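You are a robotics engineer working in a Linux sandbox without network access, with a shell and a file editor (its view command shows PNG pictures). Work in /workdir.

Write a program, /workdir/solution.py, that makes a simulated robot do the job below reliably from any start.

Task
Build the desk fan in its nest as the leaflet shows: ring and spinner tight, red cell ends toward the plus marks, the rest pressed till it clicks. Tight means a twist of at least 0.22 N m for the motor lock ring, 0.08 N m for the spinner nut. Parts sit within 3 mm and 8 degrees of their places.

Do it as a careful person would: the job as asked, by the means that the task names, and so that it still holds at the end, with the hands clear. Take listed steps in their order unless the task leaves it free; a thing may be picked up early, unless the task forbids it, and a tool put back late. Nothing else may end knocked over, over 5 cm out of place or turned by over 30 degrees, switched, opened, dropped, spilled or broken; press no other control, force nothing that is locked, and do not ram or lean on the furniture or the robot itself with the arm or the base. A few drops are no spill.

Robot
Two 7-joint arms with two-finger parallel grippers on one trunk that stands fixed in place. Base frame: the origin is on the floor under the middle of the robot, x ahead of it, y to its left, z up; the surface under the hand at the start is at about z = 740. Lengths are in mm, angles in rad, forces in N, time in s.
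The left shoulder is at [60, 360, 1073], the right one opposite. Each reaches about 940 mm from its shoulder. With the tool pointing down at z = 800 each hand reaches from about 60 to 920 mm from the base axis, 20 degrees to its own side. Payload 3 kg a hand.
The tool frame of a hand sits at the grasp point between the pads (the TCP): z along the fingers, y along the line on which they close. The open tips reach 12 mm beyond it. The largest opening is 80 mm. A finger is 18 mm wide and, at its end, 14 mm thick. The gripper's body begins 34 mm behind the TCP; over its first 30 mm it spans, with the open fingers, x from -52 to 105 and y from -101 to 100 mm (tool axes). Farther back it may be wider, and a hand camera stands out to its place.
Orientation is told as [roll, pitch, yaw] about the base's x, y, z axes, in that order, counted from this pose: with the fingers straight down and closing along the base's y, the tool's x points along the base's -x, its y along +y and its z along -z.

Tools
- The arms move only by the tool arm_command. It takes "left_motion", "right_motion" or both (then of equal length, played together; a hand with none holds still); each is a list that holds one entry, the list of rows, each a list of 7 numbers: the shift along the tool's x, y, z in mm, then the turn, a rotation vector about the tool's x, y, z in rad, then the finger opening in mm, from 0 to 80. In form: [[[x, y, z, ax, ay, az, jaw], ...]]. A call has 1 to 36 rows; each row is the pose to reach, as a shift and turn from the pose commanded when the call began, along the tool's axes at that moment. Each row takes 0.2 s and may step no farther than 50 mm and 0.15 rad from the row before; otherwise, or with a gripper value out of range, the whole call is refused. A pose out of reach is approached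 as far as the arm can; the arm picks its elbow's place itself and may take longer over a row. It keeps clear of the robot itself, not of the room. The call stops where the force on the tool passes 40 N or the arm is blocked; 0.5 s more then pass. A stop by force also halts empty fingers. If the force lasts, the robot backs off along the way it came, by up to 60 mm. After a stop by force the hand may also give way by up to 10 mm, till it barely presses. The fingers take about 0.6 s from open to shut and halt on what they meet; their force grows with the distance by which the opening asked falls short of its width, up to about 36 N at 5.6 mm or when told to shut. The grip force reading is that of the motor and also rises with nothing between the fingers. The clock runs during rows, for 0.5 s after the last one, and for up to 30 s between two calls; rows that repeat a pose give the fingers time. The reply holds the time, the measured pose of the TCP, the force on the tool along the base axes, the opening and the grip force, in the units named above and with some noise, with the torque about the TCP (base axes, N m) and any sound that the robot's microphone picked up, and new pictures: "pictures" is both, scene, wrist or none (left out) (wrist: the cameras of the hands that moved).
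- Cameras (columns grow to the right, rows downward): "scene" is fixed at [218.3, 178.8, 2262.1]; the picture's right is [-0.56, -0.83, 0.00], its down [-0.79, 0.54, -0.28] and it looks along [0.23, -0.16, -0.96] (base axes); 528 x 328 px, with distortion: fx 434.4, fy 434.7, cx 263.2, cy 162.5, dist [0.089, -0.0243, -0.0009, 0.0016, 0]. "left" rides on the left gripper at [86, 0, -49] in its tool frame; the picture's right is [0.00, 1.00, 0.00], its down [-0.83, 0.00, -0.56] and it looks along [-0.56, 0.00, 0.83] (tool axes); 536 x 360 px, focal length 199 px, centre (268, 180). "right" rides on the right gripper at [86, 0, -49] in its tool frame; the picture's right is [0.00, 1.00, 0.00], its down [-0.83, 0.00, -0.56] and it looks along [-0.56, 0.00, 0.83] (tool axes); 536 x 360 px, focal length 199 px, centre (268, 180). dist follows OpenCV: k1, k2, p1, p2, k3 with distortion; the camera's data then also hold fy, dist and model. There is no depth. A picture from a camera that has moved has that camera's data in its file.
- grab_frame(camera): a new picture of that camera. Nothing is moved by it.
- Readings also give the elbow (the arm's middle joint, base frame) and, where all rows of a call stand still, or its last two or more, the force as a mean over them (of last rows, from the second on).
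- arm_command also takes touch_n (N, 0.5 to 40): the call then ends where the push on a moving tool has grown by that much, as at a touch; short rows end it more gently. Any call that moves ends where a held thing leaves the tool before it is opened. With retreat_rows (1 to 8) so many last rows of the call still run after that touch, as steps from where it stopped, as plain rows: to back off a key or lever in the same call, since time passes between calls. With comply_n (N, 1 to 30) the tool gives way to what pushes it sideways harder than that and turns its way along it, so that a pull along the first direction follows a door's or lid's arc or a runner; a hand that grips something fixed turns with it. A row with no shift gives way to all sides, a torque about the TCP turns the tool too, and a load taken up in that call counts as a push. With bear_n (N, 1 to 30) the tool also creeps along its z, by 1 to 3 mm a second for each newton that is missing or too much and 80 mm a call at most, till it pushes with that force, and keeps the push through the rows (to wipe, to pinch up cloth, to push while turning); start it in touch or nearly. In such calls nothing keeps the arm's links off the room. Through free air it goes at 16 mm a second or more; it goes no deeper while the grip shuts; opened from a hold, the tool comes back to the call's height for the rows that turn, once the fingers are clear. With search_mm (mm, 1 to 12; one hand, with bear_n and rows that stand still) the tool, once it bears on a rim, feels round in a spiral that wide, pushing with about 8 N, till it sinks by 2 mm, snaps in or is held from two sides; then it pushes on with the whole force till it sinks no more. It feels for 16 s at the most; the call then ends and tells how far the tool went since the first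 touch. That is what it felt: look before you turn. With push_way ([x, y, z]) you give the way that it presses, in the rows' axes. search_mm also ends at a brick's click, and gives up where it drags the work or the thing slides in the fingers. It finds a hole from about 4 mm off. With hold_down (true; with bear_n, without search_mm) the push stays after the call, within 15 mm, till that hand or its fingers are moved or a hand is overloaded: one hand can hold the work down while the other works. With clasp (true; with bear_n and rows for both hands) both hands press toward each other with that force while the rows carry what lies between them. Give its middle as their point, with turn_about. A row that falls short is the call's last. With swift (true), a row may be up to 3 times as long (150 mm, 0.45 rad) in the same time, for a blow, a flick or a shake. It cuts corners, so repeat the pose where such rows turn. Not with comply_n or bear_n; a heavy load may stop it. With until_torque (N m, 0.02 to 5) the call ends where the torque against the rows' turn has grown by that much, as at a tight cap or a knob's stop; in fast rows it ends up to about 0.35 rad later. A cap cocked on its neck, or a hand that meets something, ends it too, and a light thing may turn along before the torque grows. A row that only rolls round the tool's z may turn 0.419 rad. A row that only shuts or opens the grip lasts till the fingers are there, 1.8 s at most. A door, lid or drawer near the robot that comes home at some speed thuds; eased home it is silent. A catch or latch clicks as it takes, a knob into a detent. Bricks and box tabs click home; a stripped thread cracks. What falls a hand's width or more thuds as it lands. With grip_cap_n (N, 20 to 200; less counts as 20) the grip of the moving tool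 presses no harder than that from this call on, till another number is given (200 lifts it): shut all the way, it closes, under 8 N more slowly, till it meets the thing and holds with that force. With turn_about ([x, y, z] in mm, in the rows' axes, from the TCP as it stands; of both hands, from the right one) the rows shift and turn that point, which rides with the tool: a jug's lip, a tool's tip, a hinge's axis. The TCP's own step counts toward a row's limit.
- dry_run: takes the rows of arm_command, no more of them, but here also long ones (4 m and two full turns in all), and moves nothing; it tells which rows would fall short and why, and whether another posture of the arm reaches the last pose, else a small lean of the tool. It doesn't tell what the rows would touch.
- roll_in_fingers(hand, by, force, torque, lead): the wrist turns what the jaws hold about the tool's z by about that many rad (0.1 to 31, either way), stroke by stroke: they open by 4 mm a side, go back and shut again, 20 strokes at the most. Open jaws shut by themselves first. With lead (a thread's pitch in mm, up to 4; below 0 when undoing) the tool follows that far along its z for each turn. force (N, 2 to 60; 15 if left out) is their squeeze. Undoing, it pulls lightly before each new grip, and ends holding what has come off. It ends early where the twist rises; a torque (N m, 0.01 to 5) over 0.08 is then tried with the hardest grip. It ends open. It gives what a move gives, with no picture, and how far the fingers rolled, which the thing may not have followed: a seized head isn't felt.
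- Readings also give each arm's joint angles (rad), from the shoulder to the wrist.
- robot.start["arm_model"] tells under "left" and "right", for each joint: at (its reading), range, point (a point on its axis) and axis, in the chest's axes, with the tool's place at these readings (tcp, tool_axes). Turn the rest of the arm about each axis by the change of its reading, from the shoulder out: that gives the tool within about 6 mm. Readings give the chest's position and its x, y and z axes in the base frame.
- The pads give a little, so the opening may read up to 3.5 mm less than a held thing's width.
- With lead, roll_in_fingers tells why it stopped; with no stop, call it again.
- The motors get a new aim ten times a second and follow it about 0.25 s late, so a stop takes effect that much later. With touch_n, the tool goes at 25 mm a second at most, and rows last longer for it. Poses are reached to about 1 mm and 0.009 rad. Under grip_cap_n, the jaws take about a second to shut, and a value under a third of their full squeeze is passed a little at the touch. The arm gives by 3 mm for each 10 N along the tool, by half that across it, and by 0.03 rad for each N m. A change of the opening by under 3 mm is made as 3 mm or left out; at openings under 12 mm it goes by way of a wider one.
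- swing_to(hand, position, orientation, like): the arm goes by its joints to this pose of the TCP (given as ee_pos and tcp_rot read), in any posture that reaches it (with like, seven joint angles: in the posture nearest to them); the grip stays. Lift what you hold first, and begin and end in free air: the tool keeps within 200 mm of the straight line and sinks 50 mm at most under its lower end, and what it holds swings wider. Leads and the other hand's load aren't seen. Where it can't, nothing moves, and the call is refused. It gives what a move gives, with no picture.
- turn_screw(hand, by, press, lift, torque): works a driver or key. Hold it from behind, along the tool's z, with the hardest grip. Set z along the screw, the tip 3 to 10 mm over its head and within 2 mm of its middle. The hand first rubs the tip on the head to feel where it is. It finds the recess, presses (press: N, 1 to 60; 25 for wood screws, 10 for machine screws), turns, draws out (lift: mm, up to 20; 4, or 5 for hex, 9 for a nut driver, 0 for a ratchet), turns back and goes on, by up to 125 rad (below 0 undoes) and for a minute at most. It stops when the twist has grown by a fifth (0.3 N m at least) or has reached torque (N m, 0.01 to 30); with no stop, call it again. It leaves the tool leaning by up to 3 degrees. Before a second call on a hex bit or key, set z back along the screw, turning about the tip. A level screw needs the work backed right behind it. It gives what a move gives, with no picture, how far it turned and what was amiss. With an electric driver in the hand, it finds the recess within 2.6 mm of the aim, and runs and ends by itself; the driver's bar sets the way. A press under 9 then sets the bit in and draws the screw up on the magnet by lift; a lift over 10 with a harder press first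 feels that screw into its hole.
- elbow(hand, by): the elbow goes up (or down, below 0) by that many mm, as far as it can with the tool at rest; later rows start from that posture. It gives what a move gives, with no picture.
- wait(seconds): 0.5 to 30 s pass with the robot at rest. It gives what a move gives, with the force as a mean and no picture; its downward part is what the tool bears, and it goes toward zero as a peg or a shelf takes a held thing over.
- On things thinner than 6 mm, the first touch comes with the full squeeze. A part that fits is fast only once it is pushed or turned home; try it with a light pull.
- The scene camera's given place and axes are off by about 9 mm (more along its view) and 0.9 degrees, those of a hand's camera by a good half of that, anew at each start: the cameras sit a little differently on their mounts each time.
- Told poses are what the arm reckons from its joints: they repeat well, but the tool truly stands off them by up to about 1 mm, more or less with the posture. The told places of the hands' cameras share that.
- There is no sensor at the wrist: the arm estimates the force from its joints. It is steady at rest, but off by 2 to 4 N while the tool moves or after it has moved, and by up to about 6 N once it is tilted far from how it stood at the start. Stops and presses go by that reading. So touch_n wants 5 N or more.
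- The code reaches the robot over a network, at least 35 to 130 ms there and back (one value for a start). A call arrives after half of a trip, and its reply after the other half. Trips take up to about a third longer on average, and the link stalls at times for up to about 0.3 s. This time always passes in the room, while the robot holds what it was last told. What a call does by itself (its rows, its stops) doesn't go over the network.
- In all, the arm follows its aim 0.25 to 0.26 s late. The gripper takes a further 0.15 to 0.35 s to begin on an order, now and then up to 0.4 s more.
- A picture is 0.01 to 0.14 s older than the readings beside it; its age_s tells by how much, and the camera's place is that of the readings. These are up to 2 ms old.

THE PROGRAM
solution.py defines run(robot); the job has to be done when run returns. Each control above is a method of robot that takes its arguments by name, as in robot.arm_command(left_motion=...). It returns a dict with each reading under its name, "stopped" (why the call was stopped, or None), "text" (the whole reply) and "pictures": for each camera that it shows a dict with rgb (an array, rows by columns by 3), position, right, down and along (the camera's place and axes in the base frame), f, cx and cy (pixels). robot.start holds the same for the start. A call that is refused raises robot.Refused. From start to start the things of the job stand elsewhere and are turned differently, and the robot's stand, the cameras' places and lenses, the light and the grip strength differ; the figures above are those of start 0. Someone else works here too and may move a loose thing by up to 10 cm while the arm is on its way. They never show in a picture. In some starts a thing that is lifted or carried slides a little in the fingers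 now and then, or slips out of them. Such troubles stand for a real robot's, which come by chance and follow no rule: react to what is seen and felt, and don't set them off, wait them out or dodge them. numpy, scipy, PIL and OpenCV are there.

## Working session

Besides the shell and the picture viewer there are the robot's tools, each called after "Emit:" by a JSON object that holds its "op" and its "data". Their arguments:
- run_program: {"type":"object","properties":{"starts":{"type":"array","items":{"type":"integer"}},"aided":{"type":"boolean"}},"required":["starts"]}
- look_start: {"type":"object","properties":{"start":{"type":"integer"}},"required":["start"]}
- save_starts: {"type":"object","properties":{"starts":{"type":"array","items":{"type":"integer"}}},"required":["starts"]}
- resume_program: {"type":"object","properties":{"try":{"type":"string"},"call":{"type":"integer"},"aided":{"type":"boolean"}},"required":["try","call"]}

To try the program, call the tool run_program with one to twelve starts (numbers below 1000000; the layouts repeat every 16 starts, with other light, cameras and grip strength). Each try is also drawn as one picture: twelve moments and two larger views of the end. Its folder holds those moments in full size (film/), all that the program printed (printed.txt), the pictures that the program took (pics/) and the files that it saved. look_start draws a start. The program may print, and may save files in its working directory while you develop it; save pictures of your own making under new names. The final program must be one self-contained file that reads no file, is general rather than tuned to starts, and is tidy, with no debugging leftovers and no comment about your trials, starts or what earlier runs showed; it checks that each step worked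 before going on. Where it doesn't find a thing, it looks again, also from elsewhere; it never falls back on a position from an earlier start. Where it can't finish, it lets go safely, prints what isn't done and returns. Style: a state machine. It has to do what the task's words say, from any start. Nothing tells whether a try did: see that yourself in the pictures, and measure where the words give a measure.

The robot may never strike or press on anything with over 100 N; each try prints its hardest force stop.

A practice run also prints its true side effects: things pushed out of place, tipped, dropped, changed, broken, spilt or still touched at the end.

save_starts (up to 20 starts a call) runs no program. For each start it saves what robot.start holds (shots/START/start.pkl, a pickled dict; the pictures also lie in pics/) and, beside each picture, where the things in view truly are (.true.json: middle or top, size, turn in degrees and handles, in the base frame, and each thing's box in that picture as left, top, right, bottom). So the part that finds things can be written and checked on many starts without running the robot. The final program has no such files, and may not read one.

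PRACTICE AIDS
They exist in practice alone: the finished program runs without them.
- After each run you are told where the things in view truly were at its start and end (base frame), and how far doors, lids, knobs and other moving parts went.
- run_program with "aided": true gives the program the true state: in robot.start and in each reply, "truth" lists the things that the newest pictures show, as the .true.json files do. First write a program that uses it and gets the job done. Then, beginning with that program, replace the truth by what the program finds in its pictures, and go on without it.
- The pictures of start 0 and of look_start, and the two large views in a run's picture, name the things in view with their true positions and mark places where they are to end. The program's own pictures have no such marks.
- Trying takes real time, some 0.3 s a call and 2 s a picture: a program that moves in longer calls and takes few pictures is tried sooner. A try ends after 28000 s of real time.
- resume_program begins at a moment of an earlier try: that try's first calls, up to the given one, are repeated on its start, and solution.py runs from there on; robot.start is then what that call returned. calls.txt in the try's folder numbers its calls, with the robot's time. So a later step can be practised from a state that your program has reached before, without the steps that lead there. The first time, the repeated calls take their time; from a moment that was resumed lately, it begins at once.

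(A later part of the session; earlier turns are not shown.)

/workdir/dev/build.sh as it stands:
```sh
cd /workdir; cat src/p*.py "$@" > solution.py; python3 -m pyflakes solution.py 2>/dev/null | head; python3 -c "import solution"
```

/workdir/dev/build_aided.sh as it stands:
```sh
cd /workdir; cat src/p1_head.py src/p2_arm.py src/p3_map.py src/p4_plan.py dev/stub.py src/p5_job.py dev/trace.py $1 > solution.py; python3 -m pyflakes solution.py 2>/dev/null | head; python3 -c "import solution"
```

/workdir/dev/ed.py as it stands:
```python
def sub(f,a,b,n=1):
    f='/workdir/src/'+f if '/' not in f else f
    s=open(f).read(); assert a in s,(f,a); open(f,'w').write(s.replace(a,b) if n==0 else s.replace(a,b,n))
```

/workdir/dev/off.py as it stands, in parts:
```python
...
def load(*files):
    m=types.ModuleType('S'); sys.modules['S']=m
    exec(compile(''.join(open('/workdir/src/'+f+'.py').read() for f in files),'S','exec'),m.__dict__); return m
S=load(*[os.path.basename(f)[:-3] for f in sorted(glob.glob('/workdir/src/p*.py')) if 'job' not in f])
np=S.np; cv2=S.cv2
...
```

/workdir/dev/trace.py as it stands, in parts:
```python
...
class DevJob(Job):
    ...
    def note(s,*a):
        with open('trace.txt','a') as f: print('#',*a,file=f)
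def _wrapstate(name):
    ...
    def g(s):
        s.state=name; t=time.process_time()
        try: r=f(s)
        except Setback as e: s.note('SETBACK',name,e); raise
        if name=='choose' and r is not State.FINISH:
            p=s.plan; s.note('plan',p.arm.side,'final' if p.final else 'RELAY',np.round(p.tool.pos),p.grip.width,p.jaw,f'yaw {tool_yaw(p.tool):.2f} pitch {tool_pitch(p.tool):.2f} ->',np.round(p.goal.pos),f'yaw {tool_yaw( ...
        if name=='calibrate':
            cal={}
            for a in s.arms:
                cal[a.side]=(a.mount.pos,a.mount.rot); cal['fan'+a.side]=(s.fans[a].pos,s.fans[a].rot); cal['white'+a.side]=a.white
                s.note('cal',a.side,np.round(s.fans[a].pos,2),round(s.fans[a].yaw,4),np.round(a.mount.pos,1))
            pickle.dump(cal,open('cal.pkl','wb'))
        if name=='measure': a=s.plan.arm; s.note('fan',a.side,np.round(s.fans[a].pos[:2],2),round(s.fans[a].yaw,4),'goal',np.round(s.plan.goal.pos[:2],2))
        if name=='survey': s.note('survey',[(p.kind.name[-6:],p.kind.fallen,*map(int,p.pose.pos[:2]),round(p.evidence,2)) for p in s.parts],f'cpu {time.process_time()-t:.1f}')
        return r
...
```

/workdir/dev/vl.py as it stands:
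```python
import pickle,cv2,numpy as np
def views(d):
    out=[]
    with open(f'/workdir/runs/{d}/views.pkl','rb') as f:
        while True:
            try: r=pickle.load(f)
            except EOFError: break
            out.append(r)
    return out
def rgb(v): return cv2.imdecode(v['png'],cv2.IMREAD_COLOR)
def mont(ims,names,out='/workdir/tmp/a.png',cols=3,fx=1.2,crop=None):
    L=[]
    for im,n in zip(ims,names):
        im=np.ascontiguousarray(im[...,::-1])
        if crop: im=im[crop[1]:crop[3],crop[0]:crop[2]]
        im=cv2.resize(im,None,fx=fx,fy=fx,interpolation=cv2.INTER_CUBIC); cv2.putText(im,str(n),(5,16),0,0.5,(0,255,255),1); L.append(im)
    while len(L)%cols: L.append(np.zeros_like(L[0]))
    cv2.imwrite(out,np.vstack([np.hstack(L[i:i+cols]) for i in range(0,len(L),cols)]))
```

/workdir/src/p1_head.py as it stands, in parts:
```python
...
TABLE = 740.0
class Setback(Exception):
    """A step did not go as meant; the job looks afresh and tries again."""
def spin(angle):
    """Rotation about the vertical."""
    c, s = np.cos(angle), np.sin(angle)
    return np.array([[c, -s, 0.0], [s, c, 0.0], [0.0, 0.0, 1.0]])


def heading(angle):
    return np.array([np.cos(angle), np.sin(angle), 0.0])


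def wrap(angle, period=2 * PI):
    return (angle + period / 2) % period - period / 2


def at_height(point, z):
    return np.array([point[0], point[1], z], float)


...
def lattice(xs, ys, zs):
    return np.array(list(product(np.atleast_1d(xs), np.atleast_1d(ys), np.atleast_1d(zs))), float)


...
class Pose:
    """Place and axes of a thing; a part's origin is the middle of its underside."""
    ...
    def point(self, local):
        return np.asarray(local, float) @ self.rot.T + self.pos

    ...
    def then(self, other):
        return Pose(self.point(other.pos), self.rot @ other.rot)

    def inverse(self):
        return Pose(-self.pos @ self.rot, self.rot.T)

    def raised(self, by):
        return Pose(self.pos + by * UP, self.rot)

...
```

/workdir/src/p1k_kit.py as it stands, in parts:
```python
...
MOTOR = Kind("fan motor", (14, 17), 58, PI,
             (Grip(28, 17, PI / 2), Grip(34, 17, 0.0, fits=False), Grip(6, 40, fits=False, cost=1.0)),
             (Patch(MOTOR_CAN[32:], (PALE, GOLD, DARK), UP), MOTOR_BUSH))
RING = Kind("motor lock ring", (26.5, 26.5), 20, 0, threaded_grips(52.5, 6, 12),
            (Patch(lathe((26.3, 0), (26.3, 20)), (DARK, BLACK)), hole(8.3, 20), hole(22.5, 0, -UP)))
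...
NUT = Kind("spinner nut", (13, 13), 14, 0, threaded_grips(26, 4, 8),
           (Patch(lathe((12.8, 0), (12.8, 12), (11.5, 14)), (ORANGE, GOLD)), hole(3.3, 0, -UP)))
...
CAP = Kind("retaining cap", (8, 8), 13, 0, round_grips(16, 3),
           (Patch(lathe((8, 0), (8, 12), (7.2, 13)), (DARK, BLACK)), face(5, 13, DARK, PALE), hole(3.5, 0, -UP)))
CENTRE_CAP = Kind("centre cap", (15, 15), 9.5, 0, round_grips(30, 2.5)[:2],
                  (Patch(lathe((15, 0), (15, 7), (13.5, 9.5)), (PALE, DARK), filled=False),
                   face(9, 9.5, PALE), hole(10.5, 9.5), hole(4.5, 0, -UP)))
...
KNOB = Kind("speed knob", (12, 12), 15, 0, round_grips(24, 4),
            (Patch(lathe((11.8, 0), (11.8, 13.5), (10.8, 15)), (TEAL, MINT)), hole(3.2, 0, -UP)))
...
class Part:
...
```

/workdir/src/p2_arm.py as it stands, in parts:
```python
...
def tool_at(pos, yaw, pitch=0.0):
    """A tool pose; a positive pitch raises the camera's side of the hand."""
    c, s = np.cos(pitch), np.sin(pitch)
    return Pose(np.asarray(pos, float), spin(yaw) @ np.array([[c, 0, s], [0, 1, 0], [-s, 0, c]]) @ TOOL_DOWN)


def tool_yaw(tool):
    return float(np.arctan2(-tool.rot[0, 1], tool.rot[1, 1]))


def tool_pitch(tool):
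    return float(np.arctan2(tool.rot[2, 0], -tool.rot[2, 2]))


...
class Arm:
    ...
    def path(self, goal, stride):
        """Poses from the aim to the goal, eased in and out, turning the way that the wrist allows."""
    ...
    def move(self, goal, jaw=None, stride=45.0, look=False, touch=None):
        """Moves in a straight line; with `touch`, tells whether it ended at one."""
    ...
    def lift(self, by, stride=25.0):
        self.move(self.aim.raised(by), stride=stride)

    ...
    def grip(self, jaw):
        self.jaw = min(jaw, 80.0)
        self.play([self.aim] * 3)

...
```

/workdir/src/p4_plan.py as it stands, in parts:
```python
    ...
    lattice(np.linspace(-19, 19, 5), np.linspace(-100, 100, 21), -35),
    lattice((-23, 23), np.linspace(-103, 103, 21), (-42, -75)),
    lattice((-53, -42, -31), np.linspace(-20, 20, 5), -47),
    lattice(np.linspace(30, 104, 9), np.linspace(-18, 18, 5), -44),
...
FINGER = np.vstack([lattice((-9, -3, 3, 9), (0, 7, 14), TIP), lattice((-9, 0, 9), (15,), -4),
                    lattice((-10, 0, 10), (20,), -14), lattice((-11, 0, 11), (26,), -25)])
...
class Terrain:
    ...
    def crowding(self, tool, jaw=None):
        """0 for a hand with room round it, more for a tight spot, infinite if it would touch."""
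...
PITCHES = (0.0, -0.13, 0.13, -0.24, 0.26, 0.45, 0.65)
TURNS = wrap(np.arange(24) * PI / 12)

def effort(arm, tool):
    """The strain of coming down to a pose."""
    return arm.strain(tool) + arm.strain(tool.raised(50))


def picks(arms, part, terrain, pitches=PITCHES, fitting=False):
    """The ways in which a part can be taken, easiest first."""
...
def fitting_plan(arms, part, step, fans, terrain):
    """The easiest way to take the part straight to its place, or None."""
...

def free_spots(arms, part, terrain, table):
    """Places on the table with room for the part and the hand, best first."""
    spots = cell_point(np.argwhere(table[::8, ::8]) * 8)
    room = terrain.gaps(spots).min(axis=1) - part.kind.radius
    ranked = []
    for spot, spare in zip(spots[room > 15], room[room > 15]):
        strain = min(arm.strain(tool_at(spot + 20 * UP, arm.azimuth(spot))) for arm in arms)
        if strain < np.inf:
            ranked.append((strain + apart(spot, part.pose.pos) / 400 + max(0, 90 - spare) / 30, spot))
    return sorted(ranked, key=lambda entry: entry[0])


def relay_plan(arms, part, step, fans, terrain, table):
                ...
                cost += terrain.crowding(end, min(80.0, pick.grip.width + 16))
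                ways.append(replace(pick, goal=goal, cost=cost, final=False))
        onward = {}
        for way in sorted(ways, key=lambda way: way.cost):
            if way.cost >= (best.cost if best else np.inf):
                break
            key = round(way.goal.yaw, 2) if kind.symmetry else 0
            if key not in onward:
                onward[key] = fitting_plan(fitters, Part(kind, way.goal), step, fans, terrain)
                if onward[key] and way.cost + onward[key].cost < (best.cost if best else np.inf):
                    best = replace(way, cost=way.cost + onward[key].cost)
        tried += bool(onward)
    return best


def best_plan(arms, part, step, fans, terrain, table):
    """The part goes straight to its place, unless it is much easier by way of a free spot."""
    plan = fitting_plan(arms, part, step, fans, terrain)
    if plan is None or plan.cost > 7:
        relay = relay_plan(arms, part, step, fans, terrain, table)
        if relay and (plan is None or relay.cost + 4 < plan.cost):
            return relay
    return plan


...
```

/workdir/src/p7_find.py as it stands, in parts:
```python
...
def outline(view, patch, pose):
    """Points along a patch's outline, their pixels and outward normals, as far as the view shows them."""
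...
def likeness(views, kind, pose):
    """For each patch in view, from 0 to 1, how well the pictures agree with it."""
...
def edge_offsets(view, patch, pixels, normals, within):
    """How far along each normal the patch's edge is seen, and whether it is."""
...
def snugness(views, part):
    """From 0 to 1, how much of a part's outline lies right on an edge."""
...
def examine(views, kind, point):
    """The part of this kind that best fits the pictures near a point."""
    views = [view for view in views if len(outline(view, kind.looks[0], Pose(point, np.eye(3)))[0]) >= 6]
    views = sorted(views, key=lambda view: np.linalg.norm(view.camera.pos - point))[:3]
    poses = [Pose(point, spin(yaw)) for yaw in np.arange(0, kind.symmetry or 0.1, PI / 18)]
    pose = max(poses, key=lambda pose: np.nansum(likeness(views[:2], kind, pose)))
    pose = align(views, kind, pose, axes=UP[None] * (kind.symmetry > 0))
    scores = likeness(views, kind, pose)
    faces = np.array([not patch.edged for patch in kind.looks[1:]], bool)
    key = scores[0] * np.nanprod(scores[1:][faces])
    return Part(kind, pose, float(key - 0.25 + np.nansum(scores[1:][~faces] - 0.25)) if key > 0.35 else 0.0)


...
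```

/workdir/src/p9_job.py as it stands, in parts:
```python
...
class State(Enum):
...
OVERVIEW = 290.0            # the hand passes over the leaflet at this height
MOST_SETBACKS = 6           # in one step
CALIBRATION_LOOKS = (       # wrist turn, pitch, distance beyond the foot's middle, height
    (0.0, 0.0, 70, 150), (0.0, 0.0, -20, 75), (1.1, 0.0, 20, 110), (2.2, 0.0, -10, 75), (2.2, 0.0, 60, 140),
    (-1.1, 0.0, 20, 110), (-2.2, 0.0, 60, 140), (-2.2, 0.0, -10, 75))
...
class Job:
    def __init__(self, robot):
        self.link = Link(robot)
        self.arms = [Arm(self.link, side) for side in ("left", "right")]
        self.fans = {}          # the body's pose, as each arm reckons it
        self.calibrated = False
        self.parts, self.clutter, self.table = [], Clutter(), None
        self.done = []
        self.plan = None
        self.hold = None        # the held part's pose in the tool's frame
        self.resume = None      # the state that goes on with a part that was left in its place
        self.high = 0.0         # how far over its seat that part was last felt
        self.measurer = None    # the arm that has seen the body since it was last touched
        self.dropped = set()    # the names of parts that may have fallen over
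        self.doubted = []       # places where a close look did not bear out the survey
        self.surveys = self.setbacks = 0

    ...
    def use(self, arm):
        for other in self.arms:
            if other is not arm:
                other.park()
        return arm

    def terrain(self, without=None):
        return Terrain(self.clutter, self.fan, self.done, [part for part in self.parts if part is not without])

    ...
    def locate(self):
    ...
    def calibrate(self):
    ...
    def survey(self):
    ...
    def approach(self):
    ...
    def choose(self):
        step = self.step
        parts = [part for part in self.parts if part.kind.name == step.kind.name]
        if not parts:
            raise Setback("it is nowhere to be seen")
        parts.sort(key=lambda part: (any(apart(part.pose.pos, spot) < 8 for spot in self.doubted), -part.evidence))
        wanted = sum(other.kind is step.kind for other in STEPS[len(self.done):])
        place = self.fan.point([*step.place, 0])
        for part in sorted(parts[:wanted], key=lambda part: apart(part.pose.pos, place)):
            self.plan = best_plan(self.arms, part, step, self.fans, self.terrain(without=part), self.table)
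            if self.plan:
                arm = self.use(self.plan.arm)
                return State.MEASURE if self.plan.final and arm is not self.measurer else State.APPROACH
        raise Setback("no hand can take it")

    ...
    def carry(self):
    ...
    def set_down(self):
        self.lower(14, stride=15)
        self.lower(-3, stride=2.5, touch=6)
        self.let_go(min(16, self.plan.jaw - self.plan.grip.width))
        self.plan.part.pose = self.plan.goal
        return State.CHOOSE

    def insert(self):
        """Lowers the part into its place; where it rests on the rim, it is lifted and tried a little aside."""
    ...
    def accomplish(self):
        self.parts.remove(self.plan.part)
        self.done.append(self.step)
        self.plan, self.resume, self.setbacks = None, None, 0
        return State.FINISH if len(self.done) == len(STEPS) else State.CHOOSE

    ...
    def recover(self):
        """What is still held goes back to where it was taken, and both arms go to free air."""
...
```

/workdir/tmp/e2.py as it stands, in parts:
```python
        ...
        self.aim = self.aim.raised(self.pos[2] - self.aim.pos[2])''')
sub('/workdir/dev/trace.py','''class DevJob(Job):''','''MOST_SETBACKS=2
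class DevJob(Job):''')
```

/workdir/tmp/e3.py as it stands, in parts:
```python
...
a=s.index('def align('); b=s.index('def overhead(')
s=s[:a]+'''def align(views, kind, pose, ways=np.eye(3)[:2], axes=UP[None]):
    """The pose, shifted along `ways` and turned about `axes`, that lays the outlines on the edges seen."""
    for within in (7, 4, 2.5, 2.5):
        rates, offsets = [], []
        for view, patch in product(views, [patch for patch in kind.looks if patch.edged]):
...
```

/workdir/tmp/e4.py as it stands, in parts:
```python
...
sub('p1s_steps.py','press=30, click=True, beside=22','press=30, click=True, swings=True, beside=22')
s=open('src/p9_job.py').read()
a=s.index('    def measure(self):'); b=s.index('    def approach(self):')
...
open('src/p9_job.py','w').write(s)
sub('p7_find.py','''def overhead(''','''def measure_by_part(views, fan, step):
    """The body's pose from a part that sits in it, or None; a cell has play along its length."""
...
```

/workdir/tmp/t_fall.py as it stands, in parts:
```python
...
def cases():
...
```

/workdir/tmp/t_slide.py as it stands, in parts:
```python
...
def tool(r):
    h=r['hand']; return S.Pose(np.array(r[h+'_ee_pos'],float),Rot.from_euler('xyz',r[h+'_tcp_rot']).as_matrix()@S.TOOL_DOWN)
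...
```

```bash
cd /workdir; cat > tmp/t_fall2.py <<'E'
import sys; sys.path.insert(0,'dev')
from off import *
exec(open('tmp/t_fall.py').read().split('M={}')[0].split('only=sys.argv[1:]')[1])
R=[]
for d,name,near,tilt,vs in cases():
    ks=[k for k in S.KINDS if k.name==name]
    if len(ks)<2: continue
    def best(k):
        if tilt==90 and 'motor' in name and 'ring' not in name: P=[S.examine(vs,k,near+16*S.heading(a)) for a in np.arange(8)*np.pi/4]
        else: P=[S.examine(vs,k,near+[2,-1,0]+o) for o in ([0,0,0],[-5,0,0],[0,5,0])]
        return max(P,key=lambda p:p.evidence)
    P=[best(k) for k in ks]
    R.append((d,name,tilt,[k.fallen for k in ks],[p.evidence for p in P],[S.snugness(vs,p) for p in P],[S.likeness(vs,p.kind,p.pose) for p in P]))
pickle.dump(R,open('tmp/fall.pkl','wb'))
E
time python3 tmp/t_fall2.py
python3 - <<'E'
import pickle,numpy as np
R=pickle.load(open('/workdir/tmp/fall.pkl','rb'))
M={}
for d,name,tilt,f,ev,sn,lk in R:
    f=np.array(f);ev=np.array(ev);sn=np.array(sn)
    key=np.array([l[0] for l in lk])
    st=np.where(f!=1)[0]; st=st[ev[st].argmax()]; ly=np.where(f==1)[0]; ly=ly[ev[ly].argmax()]
    up=ev[0]-ev[f==2].max() if (f==2).any() else np.nan
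    M.setdefault((name,tilt),[]).append((sn[st]*(ev[st]>0.1)-sn[ly]*(ev[ly]>0.1),key[st]-key[ly],up))
for k,m in M.items():
    m=np.array(m); print(k,len(m),'snug st-ly',np.round(np.sort(m[:,0])[[0,1%len(m),-1]],2),'key',np.round(np.sort(m[:,1])[[0,-1]],2),'up-down',np.round(np.sort(m[:,2])[[0,-1]],2))
E
```

```text
('fan motor', 90) 4 snug st-ly [-0.39 -0.22  0.  ] key [-0.42  0.18] up-down [nan nan]
('speed knob', 180) 4 snug st-ly [0.3  0.32 0.51] key [0.26 0.44] up-down [-0.76 -0.74]
('spinner nut', 180) 3 snug st-ly [0.34 0.45 0.72] key [0.36 0.58] up-down [-0.87 -0.82]
('centre cap', 180) 4 snug st-ly [0.82 0.84 0.92] key [0.71 0.8 ] up-down [-1.4 -1.3]
('spinner nut', 90) 1 snug st-ly [-0.62 -0.62 -0.62] key [-0.54 -0.54] up-down [0. 0.]
('motor lock ring', 180) 1 snug st-ly [0.62 0.62 0.62] key [0.88 0.88] up-down [-0.83 -0.83]
('fan motor', 0) 25 snug st-ly [0.01 0.29 0.66] key [0.09 0.71] up-down [nan nan]
('motor lock ring', 0) 28 snug st-ly [0.24 0.25 0.39] key [0.44 0.86] up-down [0.77 1.03]
('spinner nut', 0) 24 snug st-ly [0.22 0.24 0.74] key [0.35 0.68] up-down [0.1  0.29]
('retaining cap', 0) 59 snug st-ly [-0.12 -0.06  0.48] key [0.02 0.44] up-down [0.05 0.32]
('centre cap', 0) 17 snug st-ly [0.62 0.69 0.87] key [0.69 0.84] up-down [0.94 0.99]
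('speed knob', 0) 16 snug st-ly [0.23 0.29 0.7 ] key [0.25 0.6 ] up-down [0.19 0.28]
real	1m10.790s
user	1m9.653s
sys	0m0.639s
```

```bash
cd /workdir; cat dev/ed.py; python3 - <<'E'
import sys; sys.path.insert(0,'dev')
from ed import sub
sub('p7_find','''def snugness(views, part):
    """From 0 to 1, how much of a part's outline lies right on an edge."""
    key, hits = part.kind.looks[0], [0.0]
    for view in views:
        _, pixels, normals = outline(view, key, part.pose)
        if len(pixels):
            offsets, seen = edge_offsets(view, key, pixels, normals, 4)
            hits += list(seen * np.exp(-offsets ** 2))
    return float(np.mean(hits))


''','')
E
```

```text
def sub(f,a,b,n=1):
    f='/workdir/src/'+f if '/' not in f else f
    s=open(f).read(); assert a in s,(f,a); open(f,'w').write(s.replace(a,b) if n==0 else s.replace(a,b,n))Traceback (most recent call last):
  File "<stdin>", line 3, in <module>
  File "/workdir/dev/ed.py", line 3, in sub
    s=open(f).read(); assert a in s,(f,a); open(f,'w').write(s.replace(a,b) if n==0 else s.replace(a,b,n))
      ~~~~^^^
FileNotFoundError: [Errno 2] No such file or directory: '/workdir/src/p7_find'
```

```bash
cd /workdir; cp -r src src_old2; python3 - <<'E'
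import sys; sys.path.insert(0,'dev')
from ed import sub
sub('p7_find.py','''def snugness(views, part):
    """From 0 to 1, how much of a part's outline lies right on an edge."""
    key, hits = part.kind.looks[0], [0.0]
    for view in views:
        _, pixels, normals = outline(view, key, part.pose)
        if len(pixels):
            offsets, seen = edge_offsets(view, key, pixels, normals, 4)
            hits += list(seen * np.exp(-offsets ** 2))
    return float(np.mean(hits))


''','')
sub('p7_find.py','''    return Part(kind, pose, float(key - 0.25 + np.nansum(scores[1:][~faces] - 0.25)) if key > 0.35 else 0.0)
''','''    details = np.nansum(scores[1:][~faces] - 0.25)
    if kind.fallen:     # the unlikelier case; a lying part's details only tell which way it points
        details = details * (0.1 if kind.fallen == 1 else 1) - 0.05
    return Part(kind, pose, float(key - 0.25 + details) if key > 0.35 else 0.0)
''')
sub('p4_plan.py','''TURNS = wrap(''','''TIPPING = (-0.5, 0.85)      # the farthest that the hand can pitch with its fingertips on the table
TURNS = wrap(''')
sub('p4_plan.py','''def free_spots(''','''def righting_plan(arms, part, terrain):
    """The easiest way to tip a fallen part most of a quarter turn toward upright, or None."""
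    ways = []
    for pick in picks(arms, part, terrain, TIPPING):
        end = tool_at(pick.tool.pos, tool_yaw(pick.tool), sum(TIPPING) - tool_pitch(pick.tool))
        goal = end.then(pick.tool.inverse().then(part.pose))
        drop = TABLE - np.vstack([end.point(FINGER), goal.point(part.kind.looks[0].corners)])[:, 2].min()
        cost = pick.cost + effort(pick.arm, end.raised(drop)) + terrain.crowding(end.raised(drop), pick.jaw)
        if cost < np.inf and (part.kind.fallen == 2 or goal.rot[2, 0] > 0):
            ways.append(replace(pick, goal=goal.raised(drop), cost=cost, final=False))
    return min(ways, key=lambda way: way.cost, default=None)


def onward_plan(arms, part, step, fans, terrain):
    return righting_plan(arms, part, terrain) if part.kind.fallen else fitting_plan(arms, part, step, fans, terrain)


def free_spots(''')
sub('p4_plan.py','onward[key] = fitting_plan(','onward[key] = onward_plan(')
sub('p4_plan.py','''    plan = fitting_plan(arms, part, step, fans, terrain)
    if plan is None''','''    plan = onward_plan(arms, part, step, fans, terrain)
    if plan is None''')
sub('p9_job.py','''        self.plan.part.pose = self.plan.goal
        return State.CHOOSE
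''','''        part, goal = self.plan.part, self.plan.goal
        part.pose = Pose(at_height(goal.pos, TABLE), spin(goal.yaw))
        return State.SURVEY if part.kind.fallen else State.CHOOSE
''')
sub('p9_job.py','''        step = self.step
        parts = [part for''','''        step = self.step
        self.choices += 1
        if self.choices > MOST_CHOICES:
            raise Setback("no grip leads to its place")
        parts = [part for''')
sub('p9_job.py','self.surveys = self.setbacks = 0','self.surveys = self.setbacks = self.choices = 0')
sub('p9_job.py','''self.plan, self.resume, self.setbacks = None, None, 0''','''self.plan = self.resume = None
        self.setbacks = self.choices = 0''')
sub('p9_job.py','''MOST_SETBACKS = 6           # in one step
''','''MOST_SETBACKS = 6           # in one step
MOST_CHOICES = 25
''')
E
cat > tmp/t_fall3.py <<'E'
import sys; sys.path.insert(0,'dev')
from off import *
exec(open('tmp/t_fall.py').read().split('M={}')[0].split('only=sys.argv[1:]')[1])
M={}
for d,name,near,tilt,vs in cases():
    ks=[k for k in S.KINDS if k.name==name]
    if len(ks)<2: continue
    def best(k):
        if tilt==90 and 'motor' in name and 'ring' not in name: P=[S.examine(vs,k,near+16*S.heading(a)) for a in np.arange(8)*np.pi/4]
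        else: P=[S.examine(vs,k,near+[2,-1,0]+o) for o in ([0,0,0],[-5,0,0],[0,5,0])]
        return max(P,key=lambda p:p.evidence)
    ev=np.array([best(k).evidence for k in ks]); right=np.array([k.fallen==round(tilt/90) for k in ks])
    M.setdefault((name,tilt),[]).append((ev[right].max()-ev[~right].max(),ev[right].max()))
for k,m in M.items(): m=np.array(m); print(k,len(m),np.round(sorted(m[:,0])[:4],2),np.round(sorted(m[:,1])[:4],2))
E
python3 tmp/t_fall3.py
```

```text
('fan motor', 90) 4 [0.   0.24 0.24 0.27] [0.   0.24 0.24 0.3 ]
('speed knob', 180) 4 [0.69 0.7  0.7  0.71] [1.36 1.44 1.45 1.45]
('spinner nut', 180) 3 [0.77 0.79 0.82] [1.42 1.42 1.43]
('centre cap', 180) 4 [1.25 1.3  1.33 1.35] [1.37 1.45 1.45 1.45]
('spinner nut', 90) 1 [0.54] [0.54]
('motor lock ring', 180) 1 [0.78] [1.44]
('fan motor', 0) 25 [0.62 0.69 0.86 0.96] [0.79 0.85 1.07 1.08]
('motor lock ring', 0) 28 [0.82 0.89 0.91 0.91] [0.98 1.04 1.07 1.08]
('spinner nut', 0) 24 [0.15 0.2  0.21 0.22] [0.63 0.65 0.66 0.67]
('retaining cap', 0) 59 [0.02 0.04 0.07 0.1 ] [0.17 0.24 0.31 0.37]
('centre cap', 0) 17 [0.99 1.   1.01 1.01] [1.44 1.46 1.5  1.5 ]
('speed knob', 0) 16 [0.23 0.24 0.25 0.26] [0.46 0.59 0.62 0.69]
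```

```bash
cd /workdir; cat > dev/tip.py <<'E'

MOST_SETBACKS=4
def run(robot):
    """dev: topple some parts first, then do the job"""
    global JOB
    JOB=J=DevJob(robot); n=int(os.getcwd().split('start')[-1])
    try:
        J.locate(); J.calibrate(); J.survey()
        todo={0:[(CAP,0),(CAP,0),(CAP,1),(NUT,0),(MOTOR,0)],1:[(CAP,0),(CAP,1),(KNOB,0),(CENTRE_CAP,1),(RING,1)]}[n%2]
        used=[]
        for kind,high in todo:
            best=None
            for part in [p for p in J.parts if p.kind is kind and p not in used]:
                t=J.terrain(without=part)
                if high: ps=picks(J.arms,part,t,(0.0,)); plan=ps[0] if ps else None
                else: plan=righting_plan(J.arms,Part(replace(kind,fallen=2),part.pose),t)
                if plan and (best is None or plan.cost<best.cost): best=replace(plan,part=part)
            if not best: print('no tip',kind.name); continue
            J.plan=plan=best; used.append(plan.part); arm=J.use(plan.arm)
            try:
                if J.approach() is not State.PICK: print('no appr',kind.name); continue
                J.pick()
                if high:
                    arm.lift(100,stride=20); a=arm.aim
                    arm.move(tool_at(a.pos,tool_yaw(a),1.35)); arm.lift(-25)
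                    J.hold=None; arm.grip(plan.grip.width+12); arm.lift(60); arm.move(tool_at(arm.aim.pos,tool_yaw(a)))
                else: J.carry(); J.set_down()
            except Setback as e: print('tip',kind.name,e); J.recover()
        J.dropped={k.name for k,_ in todo}; J.plan=None
        J.locate=lambda: State.SURVEY
        JOB.note('TIPPED')
        J.run()
    except Exception: print(traceback.format_exc()[-900:])
    print('clock',JOB.link.reply['clock'],'calls',JOB.ncall)
import os
E
python3 - <<'E'
import sys; sys.path.insert(0,'/workdir/dev')
from ed import sub
sub('/workdir/dev/trace.py',"s.note('plan',p.arm.side,","s.note('plan',p.part.kind.fallen,p.arm.side,")
E
sh dev/build.sh dev/trace.py dev/tip.py; cat dev/sum.py
```

```text
import sys,re,glob
for d in sorted(sum([glob.glob('/workdir/runs/'+a+'*') for a in sys.argv[1:]],[])):
    out=[];cur=None
    for l in open(d+'/trace.txt'):
        if l.startswith('# SETBACK'): out.append('!!'+l[10:60].strip()); cur=None
        if l.startswith('# plan'):
            cur=None
            if 'RELAY' in l: out.append('R')
        m=re.match(r'\d+ (insert|press):(\S+) (.) .*bear_n\': ([\d.]+).* F=\[([^]]*)\]',l)
        if m:
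            key=m[1]+m[2]
            if key!=cur: out.append(('\n  ' if m[2] in('front_guard','centre_cap','speed_board') and m[1]=='insert' else ' ')+(m[2].split('_')[-1][:5]+m[3] if m[1]=='insert' else 'P')); cur=key
            h=re.search(r'H=(\S+)',l); F=[float(x) for x in m[5].split(',')]
            out.append((h[1] if h else m[4][:2]+'N')+('*' if 'snap' in l else '')+(f'(F{max(abs(F[0]),abs(F[1])):.0f})' if max(abs(F[0]),abs(F[1]))>7 and h else ''))
        if 'pop' in l: out.append('POP')
        if 'thud' in l: out.append('THUD')
        if 'limit at' in l or 'blocked' in l: out.append('FORCESTOP'+l.split()[0])
    print(d.split('/')[-1],*out)
```

Emit:
{"op": "run_program", "data": {"starts": [2,3], "aided": true}}

```text
start 2: the program ran to its end; ended at 192 s after 95 calls; force stops 0; side effects: df cap2 is still touched; picture: runs/019_start2/film.png
truly, at the start (base frame, mm): fan motor middle [493.0, -249.0, 769.0], turned -58.0 degrees; fan propeller middle [731.0, -146.0, 750.0], turned -19.0 degrees; front guard middle [638.0, 311.0, 763.0], turned -83.0 degrees; speed board middle [759.0, -305.0, 756.0], turned -28.0 degrees; motor lock ring middle [498.0, -128.0, 750.0], turned 37.0 degrees; spinner nut middle [420.0, -102.0, 747.0], turned 152.0 degrees; centre cap middle [418.0, 392.0, 745.0], turned 155.0 degrees; retaining cap middle [748.0, 294.0, 746.0], turned 164.0 degrees; retaining cap middle [619.0, -89.0, 746.0], turned 26.0 degrees; retaining cap middle [518.0, 231.0, 746.0], turned -104.0 degrees; battery cell middle [483.0, -394.0, 749.0], turned -30.0 degrees; battery cell middle [439.0, -299.0, 749.0], turned -82.0 degrees; foot cover middle [632.0, 519.0, 750.0], turned -111.0 degrees; speed knob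 middle [512.0, 284.0, 748.0], turned -72.0 degrees; desk fan body middle [598.0, 80.0, 773.0], turned -90.0 degrees; desk fan cell holder middle [565.0, -265.0, 745.0], turned -90.0 degrees
truly, at the end (base frame, mm): fan propeller middle [731.0, -146.0, 750.0], turned -19.0 degrees; front guard middle [638.0, 311.0, 763.0], turned -83.0 degrees; motor lock ring middle [498.0, -128.0, 750.0], turned 37.0 degrees; spinner nut middle [420.0, -102.0, 747.0], turned 152.0 degrees; retaining cap middle [618.0, -90.0, 847.0], turned 27.0 degrees; retaining cap middle [517.0, 234.0, 746.0], turned -97.0 degrees; battery cell middle [439.0, -299.0, 749.0], turned -82.0 degrees; foot cover middle [632.0, 519.0, 750.0], turned -111.0 degrees; speed knob middle [512.0, 284.0, 748.0], turned -72.0 degrees; desk fan body middle [598.0, 80.0, 773.0], turned -90.0 degrees; desk fan leaflet middle [932.0, 154.0, 873.0], turned -87.0 degrees
, line 441, in lift
    self.move(self.aim.raised(by), stride=stride)
    ~~~~~~~~~^^^^^^^^^^^^^^^^^^^^^^^^^^^^^^^^^^^^
  File "solution.py", line 433, in move
    stopped = self.play(poses[:count] + poses[-1:] * (look and last), look and last, **options)
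  File "solution.py", line 415, in play
    stopped = self.call("arm_command", **{f"{self.side}_motion": [rows]}, **options)
  File "solution.py", line 402, in call
    stopped = self.link.call(control, **arguments)
  File "solution.py", line 1626, in call
    +(f" H={JOB.height():.1f}" if JOB.hold is not None and JOB.plan else ''),' | '.join(extra)[:400],file=f)
            ~~~~~~~~~~^^
  File "solution.py", line 1435, in height
    return self.plan.arm.pose.point(self.hold.pos)[2] - self.plan.goal.pos[2]
                                                        ^^^^^^^^^^^^^^^^^^
AttributeError: 'NoneType' object has no attribute 'pos'

clock 192.3 calls 95

start 3: the program ran to its end; ended at 168 s after 81 calls; force stops 0; side effects: df cap3 is still touched; picture: runs/019_start3/film.png
truly, at the start (base frame, mm): fan motor middle [584.0, -191.0, 769.0], turned 47.0 degrees; fan propeller middle [853.0, -239.0, 750.0], turned -10.0 degrees; front guard middle [781.0, 219.0, 763.0], turned 85.0 degrees; speed board middle [892.0, -356.0, 756.0], turned 59.0 degrees; motor lock ring middle [505.0, -222.0, 750.0], turned 90.0 degrees; spinner nut middle [734.0, -416.0, 747.0], turned -26.0 degrees; centre cap middle [589.0, 182.0, 745.0], turned 112.0 degrees; retaining cap middle [651.0, 209.0, 746.0], turned -37.0 degrees; retaining cap middle [855.0, 99.0, 746.0], turned 172.0 degrees; retaining cap middle [513.0, 172.0, 746.0], turned -36.0 degrees; retaining cap middle [509.0, 25.0, 746.0], turned -150.0 degrees; battery cell middle [522.0, -132.0, 749.0], turned 61.0 degrees; battery cell middle [604.0, -290.0, 749.0], turned -92.0 degrees; foot cover middle [757.0, 446.0, 750.0], turned -73.0 degrees; speed knob middle [544.0, 235.0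, 748.0], turned 44.0 degrees; desk fan cell holder middle [665.0, -365.0, 745.0], turned -90.0 degrees
truly, at the end (base frame, mm): fan motor middle [584.0, -191.0, 769.0], turned 47.0 degrees; fan propeller middle [853.0, -239.0, 750.0], turned -10.0 degrees; front guard middle [781.0, 219.0, 763.0], turned 85.0 degrees; speed board middle [892.0, -356.0, 756.0], turned 59.0 degrees; motor lock ring middle [505.0, -222.0, 750.0], turned 90.0 degrees; spinner nut middle [734.0, -416.0, 747.0], turned -26.0 degrees; centre cap middle [589.0, 182.0, 745.0], turned 112.0 degrees; retaining cap middle [651.0, 209.0, 746.0], turned -37.0 degrees; retaining cap middle [855.0, 99.0, 746.0], turned 172.0 degrees; retaining cap middle [524.0, 182.0, 748.0], turned -45.0 degrees; retaining cap middle [508.0, 24.0, 848.0], turned -149.0 degrees; battery cell middle [522.0, -132.0, 749.0], turned 61.0 degrees; battery cell middle [604.0, -290.0, 749.0], turned -92.0 degrees; foot cover middle [757.0, 446.0, 750.0], turned -73.0 degrees; speed knob middle [544.0, 235.0, 748.0], turned 44.0 degrees; desk fan body middle [698.0, -20.0, 773.0], turned -90.0 degrees
, line 441, in lift
    self.move(self.aim.raised(by), stride=stride)
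    ~~~~~~~~~^^^^^^^^^^^^^^^^^^^^^^^^^^^^^^^^^^^^
  File "solution.py", line 433, in move
    stopped = self.play(poses[:count] + poses[-1:] * (look and last), look and last, **options)
  File "solution.py", line 415, in play
    stopped = self.call("arm_command", **{f"{self.side}_motion": [rows]}, **options)
  File "solution.py", line 402, in call
    stopped = self.link.call(control, **arguments)
  File "solution.py", line 1626, in call
    +(f" H={JOB.height():.1f}" if JOB.hold is not None and JOB.plan else ''),' | '.join(extra)[:400],file=f)
            ~~~~~~~~~~^^
  File "solution.py", line 1435, in height
    return self.plan.arm.pose.point(self.hold.pos)[2] - self.plan.goal.pos[2]
                                                        ^^^^^^^^^^^^^^^^^^
AttributeError: 'NoneType' object has no attribute 'pos'

clock 167.8 calls 81
```

```bash
cd /workdir; sed -i 's/J.plan=plan=best; used/J.plan=plan=best; plan.goal=plan.goal or plan.part.pose; used/' dev/tip.py; sh dev/build.sh dev/trace.py dev/tip.py; grep -E "pick|carry|set_down" runs/019_start2/trace.txt | cut -c1-230 | head -24; python3 - <<'E'
import sys; sys.path.insert(0,'dev')
from vl import views
for d in ('019_start2','019_start3'):
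    V=views(d)
    print([ (t['centre'],t['tilt']) for t in V[-1]['truth'] if 'retain' in t['name']])
E
```

```text
61 pick:fan_motor l t=130.6 n=1  p=[456.3, 320.4, 773.3] r=[0.004, -0.499, -1.57] F=[-1.5, -0.3, 0.2] Tz=0.0 w=32.3 q3=-0.518 
62 pick:fan_motor l t=131.6 n=2 {'touch_n': 12} p=[456.0, 320.3, 767.7] r=[0.004, -0.499, -1.57] F=[-0.4, -0.8, 1.0] Tz=0.06 w=32.3 q3=-0.51 
63 pick:fan_motor l t=132.6 n=2 {'touch_n': 12} p=[456.4, 319.7, 762.3] r=[0.004, -0.501, -1.57] F=[-0.2, -0.6, 2.7] Tz=0.04 w=32.3 q3=-0.499 
64 pick:fan_motor l t=134.2 n=3  p=[456.5, 319.8, 762.2] r=[-0.005, -0.506, -1.565] F=[-0.1, -0.2, 2.2] Tz=0.1 w=14.4 q3=-0.501 
65 carry:fan_motor l t=135.8 n=5  p=[456.0, 320.1, 811.9] r=[-0.005, -0.505, -1.566] F=[-0.7, -0.4, -1.2] Tz=-0.28 w=14.4 q3=-0.595 H=41.9 
66 carry:fan_motor l t=138.8 n=12  p=[455.9, 320.2, 799.0] r=[0.009, 0.848, -1.561] F=[-0.5, 1.0, -1.6] Tz=-0.22 w=14.4 q3=-1.087 H=42.9 
67 set_down:fan_motor l t=139.8 n=2  p=[455.9, 319.8, 770.2] r=[0.009, 0.846, -1.562] F=[-0.3, 1.3, 0.4] Tz=-0.32 w=14.4 q3=-1.002 H=14.0 
68 set_down:fan_motor l t=142.1 n=9 {'touch_n': 6} p=[455.6, 319.9, 756.1] r=[-0.002, 0.841, -1.569] F=[0.5, 2.0, -0.2] Tz=-0.14 w=14.4 q3=-0.963 H=-0.2 stopped in row 9 (left hand): the force on the tool changed by as much as was
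69 set_down:fan_motor l t=143.8 n=3  p=[455.6, 319.9, 756.1] r=[-0.002, 0.841, -1.569] F=[0.4, 1.9, -0.2] Tz=-0.15 w=32.3 q3=-0.963 
70 set_down:fan_motor l t=145.3 n=5  p=[455.8, 319.3, 785.8] r=[-0.001, 0.84, -1.569] F=[-1.1, 2.1, -3.0] Tz=-0.48 w=32.3 q3=-1.045 
76 pick:fan_motor l t=158.0 n=1  p=[513.5, 229.8, 773.6] r=[0.003, -0.501, -0.002] F=[-0.1, -1.0, -0.8] Tz=0.02 w=32.0 q3=-0.911 
77 pick:fan_motor l t=159.1 n=2 {'touch_n': 12} p=[513.5, 230.0, 767.8] r=[0.003, -0.501, -0.002] F=[0.3, -1.7, 0.7] Tz=-0.03 w=32.0 q3=-0.904 
78 pick:fan_motor l t=160.1 n=2 {'touch_n': 12} p=[513.5, 230.2, 762.0] r=[0.003, -0.501, -0.002] F=[-0.4, -0.4, 0.3] Tz=0.01 w=32.0 q3=-0.897 
79 pick:fan_motor l t=161.7 n=3  p=[513.5, 230.3, 762.1] r=[-0.003, -0.506, 0.002] F=[0.3, -1.5, -0.8] Tz=0.04 w=14.7 q3=-0.902 
80 carry:fan_motor l t=163.5 n=6  p=[513.9, 230.7, 829.2] r=[-0.003, -0.506, 0.002] F=[-0.8, -1.0, -0.5] Tz=-0.12 w=14.7 q3=-0.988 H=59.3 
81 carry:fan_motor l t=166.5 n=12  p=[514.1, 230.9, 815.6] r=[0.0, 0.841, 0.002] F=[-2.3, -1.3, 0.4] Tz=-0.07 w=14.7 q3=-0.843 H=59.1 
82 set_down:fan_motor l t=168.3 n=6  p=[514.7, 230.8, 771.1] r=[-0.009, 0.837, -0.003] F=[-1.8, -1.0, 5.9] Tz=0.09 w=14.7 q3=-0.782 H=14.5 
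83 set_down:fan_motor l t=169.7 n=9 {'touch_n': 6} p=[514.0, 231.3, 769.7] r=[-0.012, 0.836, -0.009] F=[-3.0, 0.3, 3.3] Tz=-0.22 w=14.7 q3=-0.778 H=13.1 stopped in row 4 (left hand): the force on the tool changed by as much as was
84 set_down:fan_motor l t=171.3 n=3  p=[513.9, 231.1, 770.0] r=[-0.016, 0.843, -0.01] F=[-3.0, -1.0, 2.6] Tz=-0.36 w=31.7 q3=-0.775 
85 set_down:fan_motor l t=172.9 n=5  p=[514.7, 230.6, 799.6] r=[0.0, 0.85, 0.005] F=[-1.4, 0.7, 0.0] Tz=-0.32 w=31.7 q3=-0.798 
86 set_down:fan_motor l t=174.8 n=5  p=[515.3, 230.3, 929.6] r=[0.002, 0.848, 0.005] F=[1.1, 0.1, -0.6] Tz=-0.31 w=31.7 q3=-0.934 
87 set_down:fan_motor l t=177.7 n=11  p=[400.1, 558.6, 1051.5] r=[0.004, 0.005, 0.003] F=[1.6, -0.4, -1.2] Tz=-0.21 w=80.0 q3=-2.447 
91 pick:fan_motor r t=186.1 n=1  p=[617.5, -89.9, 771.2] r=[0.005, 0.002, 0.787] F=[-0.3, -1.3, 0.1] Tz=0.06 w=31.7 q3=0.01 
92 pick:fan_motor r t=187.7 n=5 {'touch_n': 12} p=[617.5, -89.8, 760.0] r=[0.005, 0.002, 0.787] F=[-1.5, -0.6, -0.6] Tz=0.18 w=31.7 q3=0.01 
[([619.0, -89.0, 746.0], 0), ([517.0, 234.0, 746.0], 180)]
[([651.0, 209.0, 746.0], 0), ([855.0, 99.0, 746.0], 0), ([524.0, 182.0, 748.0], 90), ([509.0, 25.0, 746.0], 0)]
```

```bash
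cd /workdir; python3 - <<'E'
import sys; sys.path.insert(0,'dev')
from ed import sub
sub('p4_plan.py','''np.linspace(-103, 103, 21), (-42, -75)),
    lattice((-53, -42, -31), np.linspace(-20, 20, 5), -47),''','''np.linspace(-103, 103, 21), (-42, -53, -64, -75)),
    lattice((-53, -42, -31), np.linspace(-20, 20, 5), (-47, -62, -77)),''')
E
sh dev/build.sh dev/trace.py dev/tip.py; time python3 tmp/t_plan.py | tail -20
```

```text
real	0m0.370s
user	0m0.549s
sys	0m0.028s
```

Emit:
{"op": "run_program", "data": {"starts": [2,3], "aided": true}}

```text
start 2: the program ran to its end; ended at 603 s after 263 calls; force stops 0; side effects: none; picture: runs/020_start2/film.png
truly, at the start (base frame, mm): fan motor middle [493.0, -249.0, 769.0], turned -58.0 degrees; fan propeller middle [731.0, -146.0, 750.0], turned -19.0 degrees; front guard middle [638.0, 311.0, 763.0], turned -83.0 degrees; speed board middle [759.0, -305.0, 756.0], turned -28.0 degrees; motor lock ring middle [498.0, -128.0, 750.0], turned 37.0 degrees; spinner nut middle [420.0, -102.0, 747.0], turned 152.0 degrees; centre cap middle [418.0, 392.0, 745.0], turned 155.0 degrees; retaining cap middle [748.0, 294.0, 746.0], turned 164.0 degrees; retaining cap middle [619.0, -89.0, 746.0], turned 26.0 degrees; retaining cap middle [518.0, 231.0, 746.0], turned -104.0 degrees; battery cell middle [483.0, -394.0, 749.0], turned -30.0 degrees; battery cell middle [439.0, -299.0, 749.0], turned -82.0 degrees; foot cover middle [632.0, 519.0, 750.0], turned -111.0 degrees; speed knob middle [512.0, 284.0, 748.0], turned -72.0 degrees; desk fan body middle [598.0, 80.0, 773.0], turned -90.0 degrees; desk fan cell holder middle [565.0, -265.0, 745.0], turned -90.0 degrees
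truly, at the end (base frame, mm): fan motor middle [626.0, -406.0, 757.0], turned 15.0 degrees; fan propeller middle [731.0, -146.0, 750.0], turned -19.0 degrees; front guard middle [638.0, 311.0, 763.0], turned -83.0 degrees; speed board middle [759.0, -305.0, 756.0], turned -28.0 degrees; motor lock ring middle [498.0, -128.0, 750.0], turned 37.0 degrees; spinner nut middle [412.0, -118.0, 753.0], turned 179.0 degrees; centre cap middle [418.0, 392.0, 745.0], turned 155.0 degrees; retaining cap middle [458.0, 332.0, 748.0], turned -179.0 degrees; retaining cap middle [625.0, -83.0, 748.0], turned 125.0 degrees; retaining cap middle [518.0, 232.0, 746.0], turned -105.0 degrees; battery cell middle [483.0, -394.0, 749.0], turned -30.0 degrees; battery cell middle [439.0, -299.0, 749.0], turned -82.0 degrees; foot cover middle [632.0, 519.0, 750.0], turned -111.0 degrees; speed knob middle [512.0, 284.0, 748.0], turned -72.0 degrees
tip retaining cap the right hand does not get where it should
fan motor: no hand can take it
fan motor: it is not where it was seen
fan motor: it is not where it was seen
fan motor: it is not where it was seen
fan motor: it is not where it was seen
Not done: fan motor, motor lock ring, fan propeller, spinner nut, front guard, retaining cap, retaining cap, retaining cap, retaining cap, centre cap, battery cell, battery cell, speed board, foot cover, speed knob
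clock 603.1 calls 263

start 3: the program ran to its end; ended at 1469 s after 629 calls; force stops 0; side effects: none; picture: runs/020_start3/film.png
truly, at the start (base frame, mm): fan motor middle [584.0, -191.0, 769.0], turned 47.0 degrees; fan propeller middle [853.0, -239.0, 750.0], turned -10.0 degrees; front guard middle [781.0, 219.0, 763.0], turned 85.0 degrees; speed board middle [892.0, -356.0, 756.0], turned 59.0 degrees; motor lock ring middle [505.0, -222.0, 750.0], turned 90.0 degrees; spinner nut middle [734.0, -416.0, 747.0], turned -26.0 degrees; centre cap middle [589.0, 182.0, 745.0], turned 112.0 degrees; retaining cap middle [651.0, 209.0, 746.0], turned -37.0 degrees; retaining cap middle [855.0, 99.0, 746.0], turned 172.0 degrees; retaining cap middle [513.0, 172.0, 746.0], turned -36.0 degrees; retaining cap middle [509.0, 25.0, 746.0], turned -150.0 degrees; battery cell middle [522.0, -132.0, 749.0], turned 61.0 degrees; battery cell middle [604.0, -290.0, 749.0], turned -92.0 degrees; foot cover middle [757.0, 446.0, 750.0], turned -73.0 degrees; speed knob middle [544.0, 235.0, 748.0], turned 44.0 degrees; desk fan cell holder middle [665.0, -365.0, 745.0], turned -90.0 degrees
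truly, at the end (base frame, mm): fan propeller middle [738.0, -20.0, 788.0], turned 20.0 degrees; front guard middle [735.0, -21.0, 809.0], turned 90.0 degrees; motor lock ring middle [735.0, -21.0, 766.0], turned 89.0 degrees; spinner nut middle [735.0, -21.0, 806.0], turned 5.0 degrees; centre cap middle [735.0, -21.0, 832.0], turned 97.0 degrees; retaining cap middle [673.0, 41.0, 797.0], turned -53.0 degrees; retaining cap middle [796.0, 41.0, 797.0], turned 161.0 degrees; retaining cap middle [673.0, -82.0, 797.0], turned -51.0 degrees; retaining cap middle [796.0, -82.0, 797.0], turned -174.0 degrees; foot cover middle [611.0, -21.0, 766.0], turned -90.0 degrees; speed knob middle [611.0, -20.0, 784.0], turned 18.0 degrees; desk fan cell holder middle [665.0, -365.0, 745.0], turned -90.0 degrees
tip centre cap the left hand does not get where it should
tip motor lock ring the left hand does not get where it should
The fan is built.
clock 1469.2 calls 629
```

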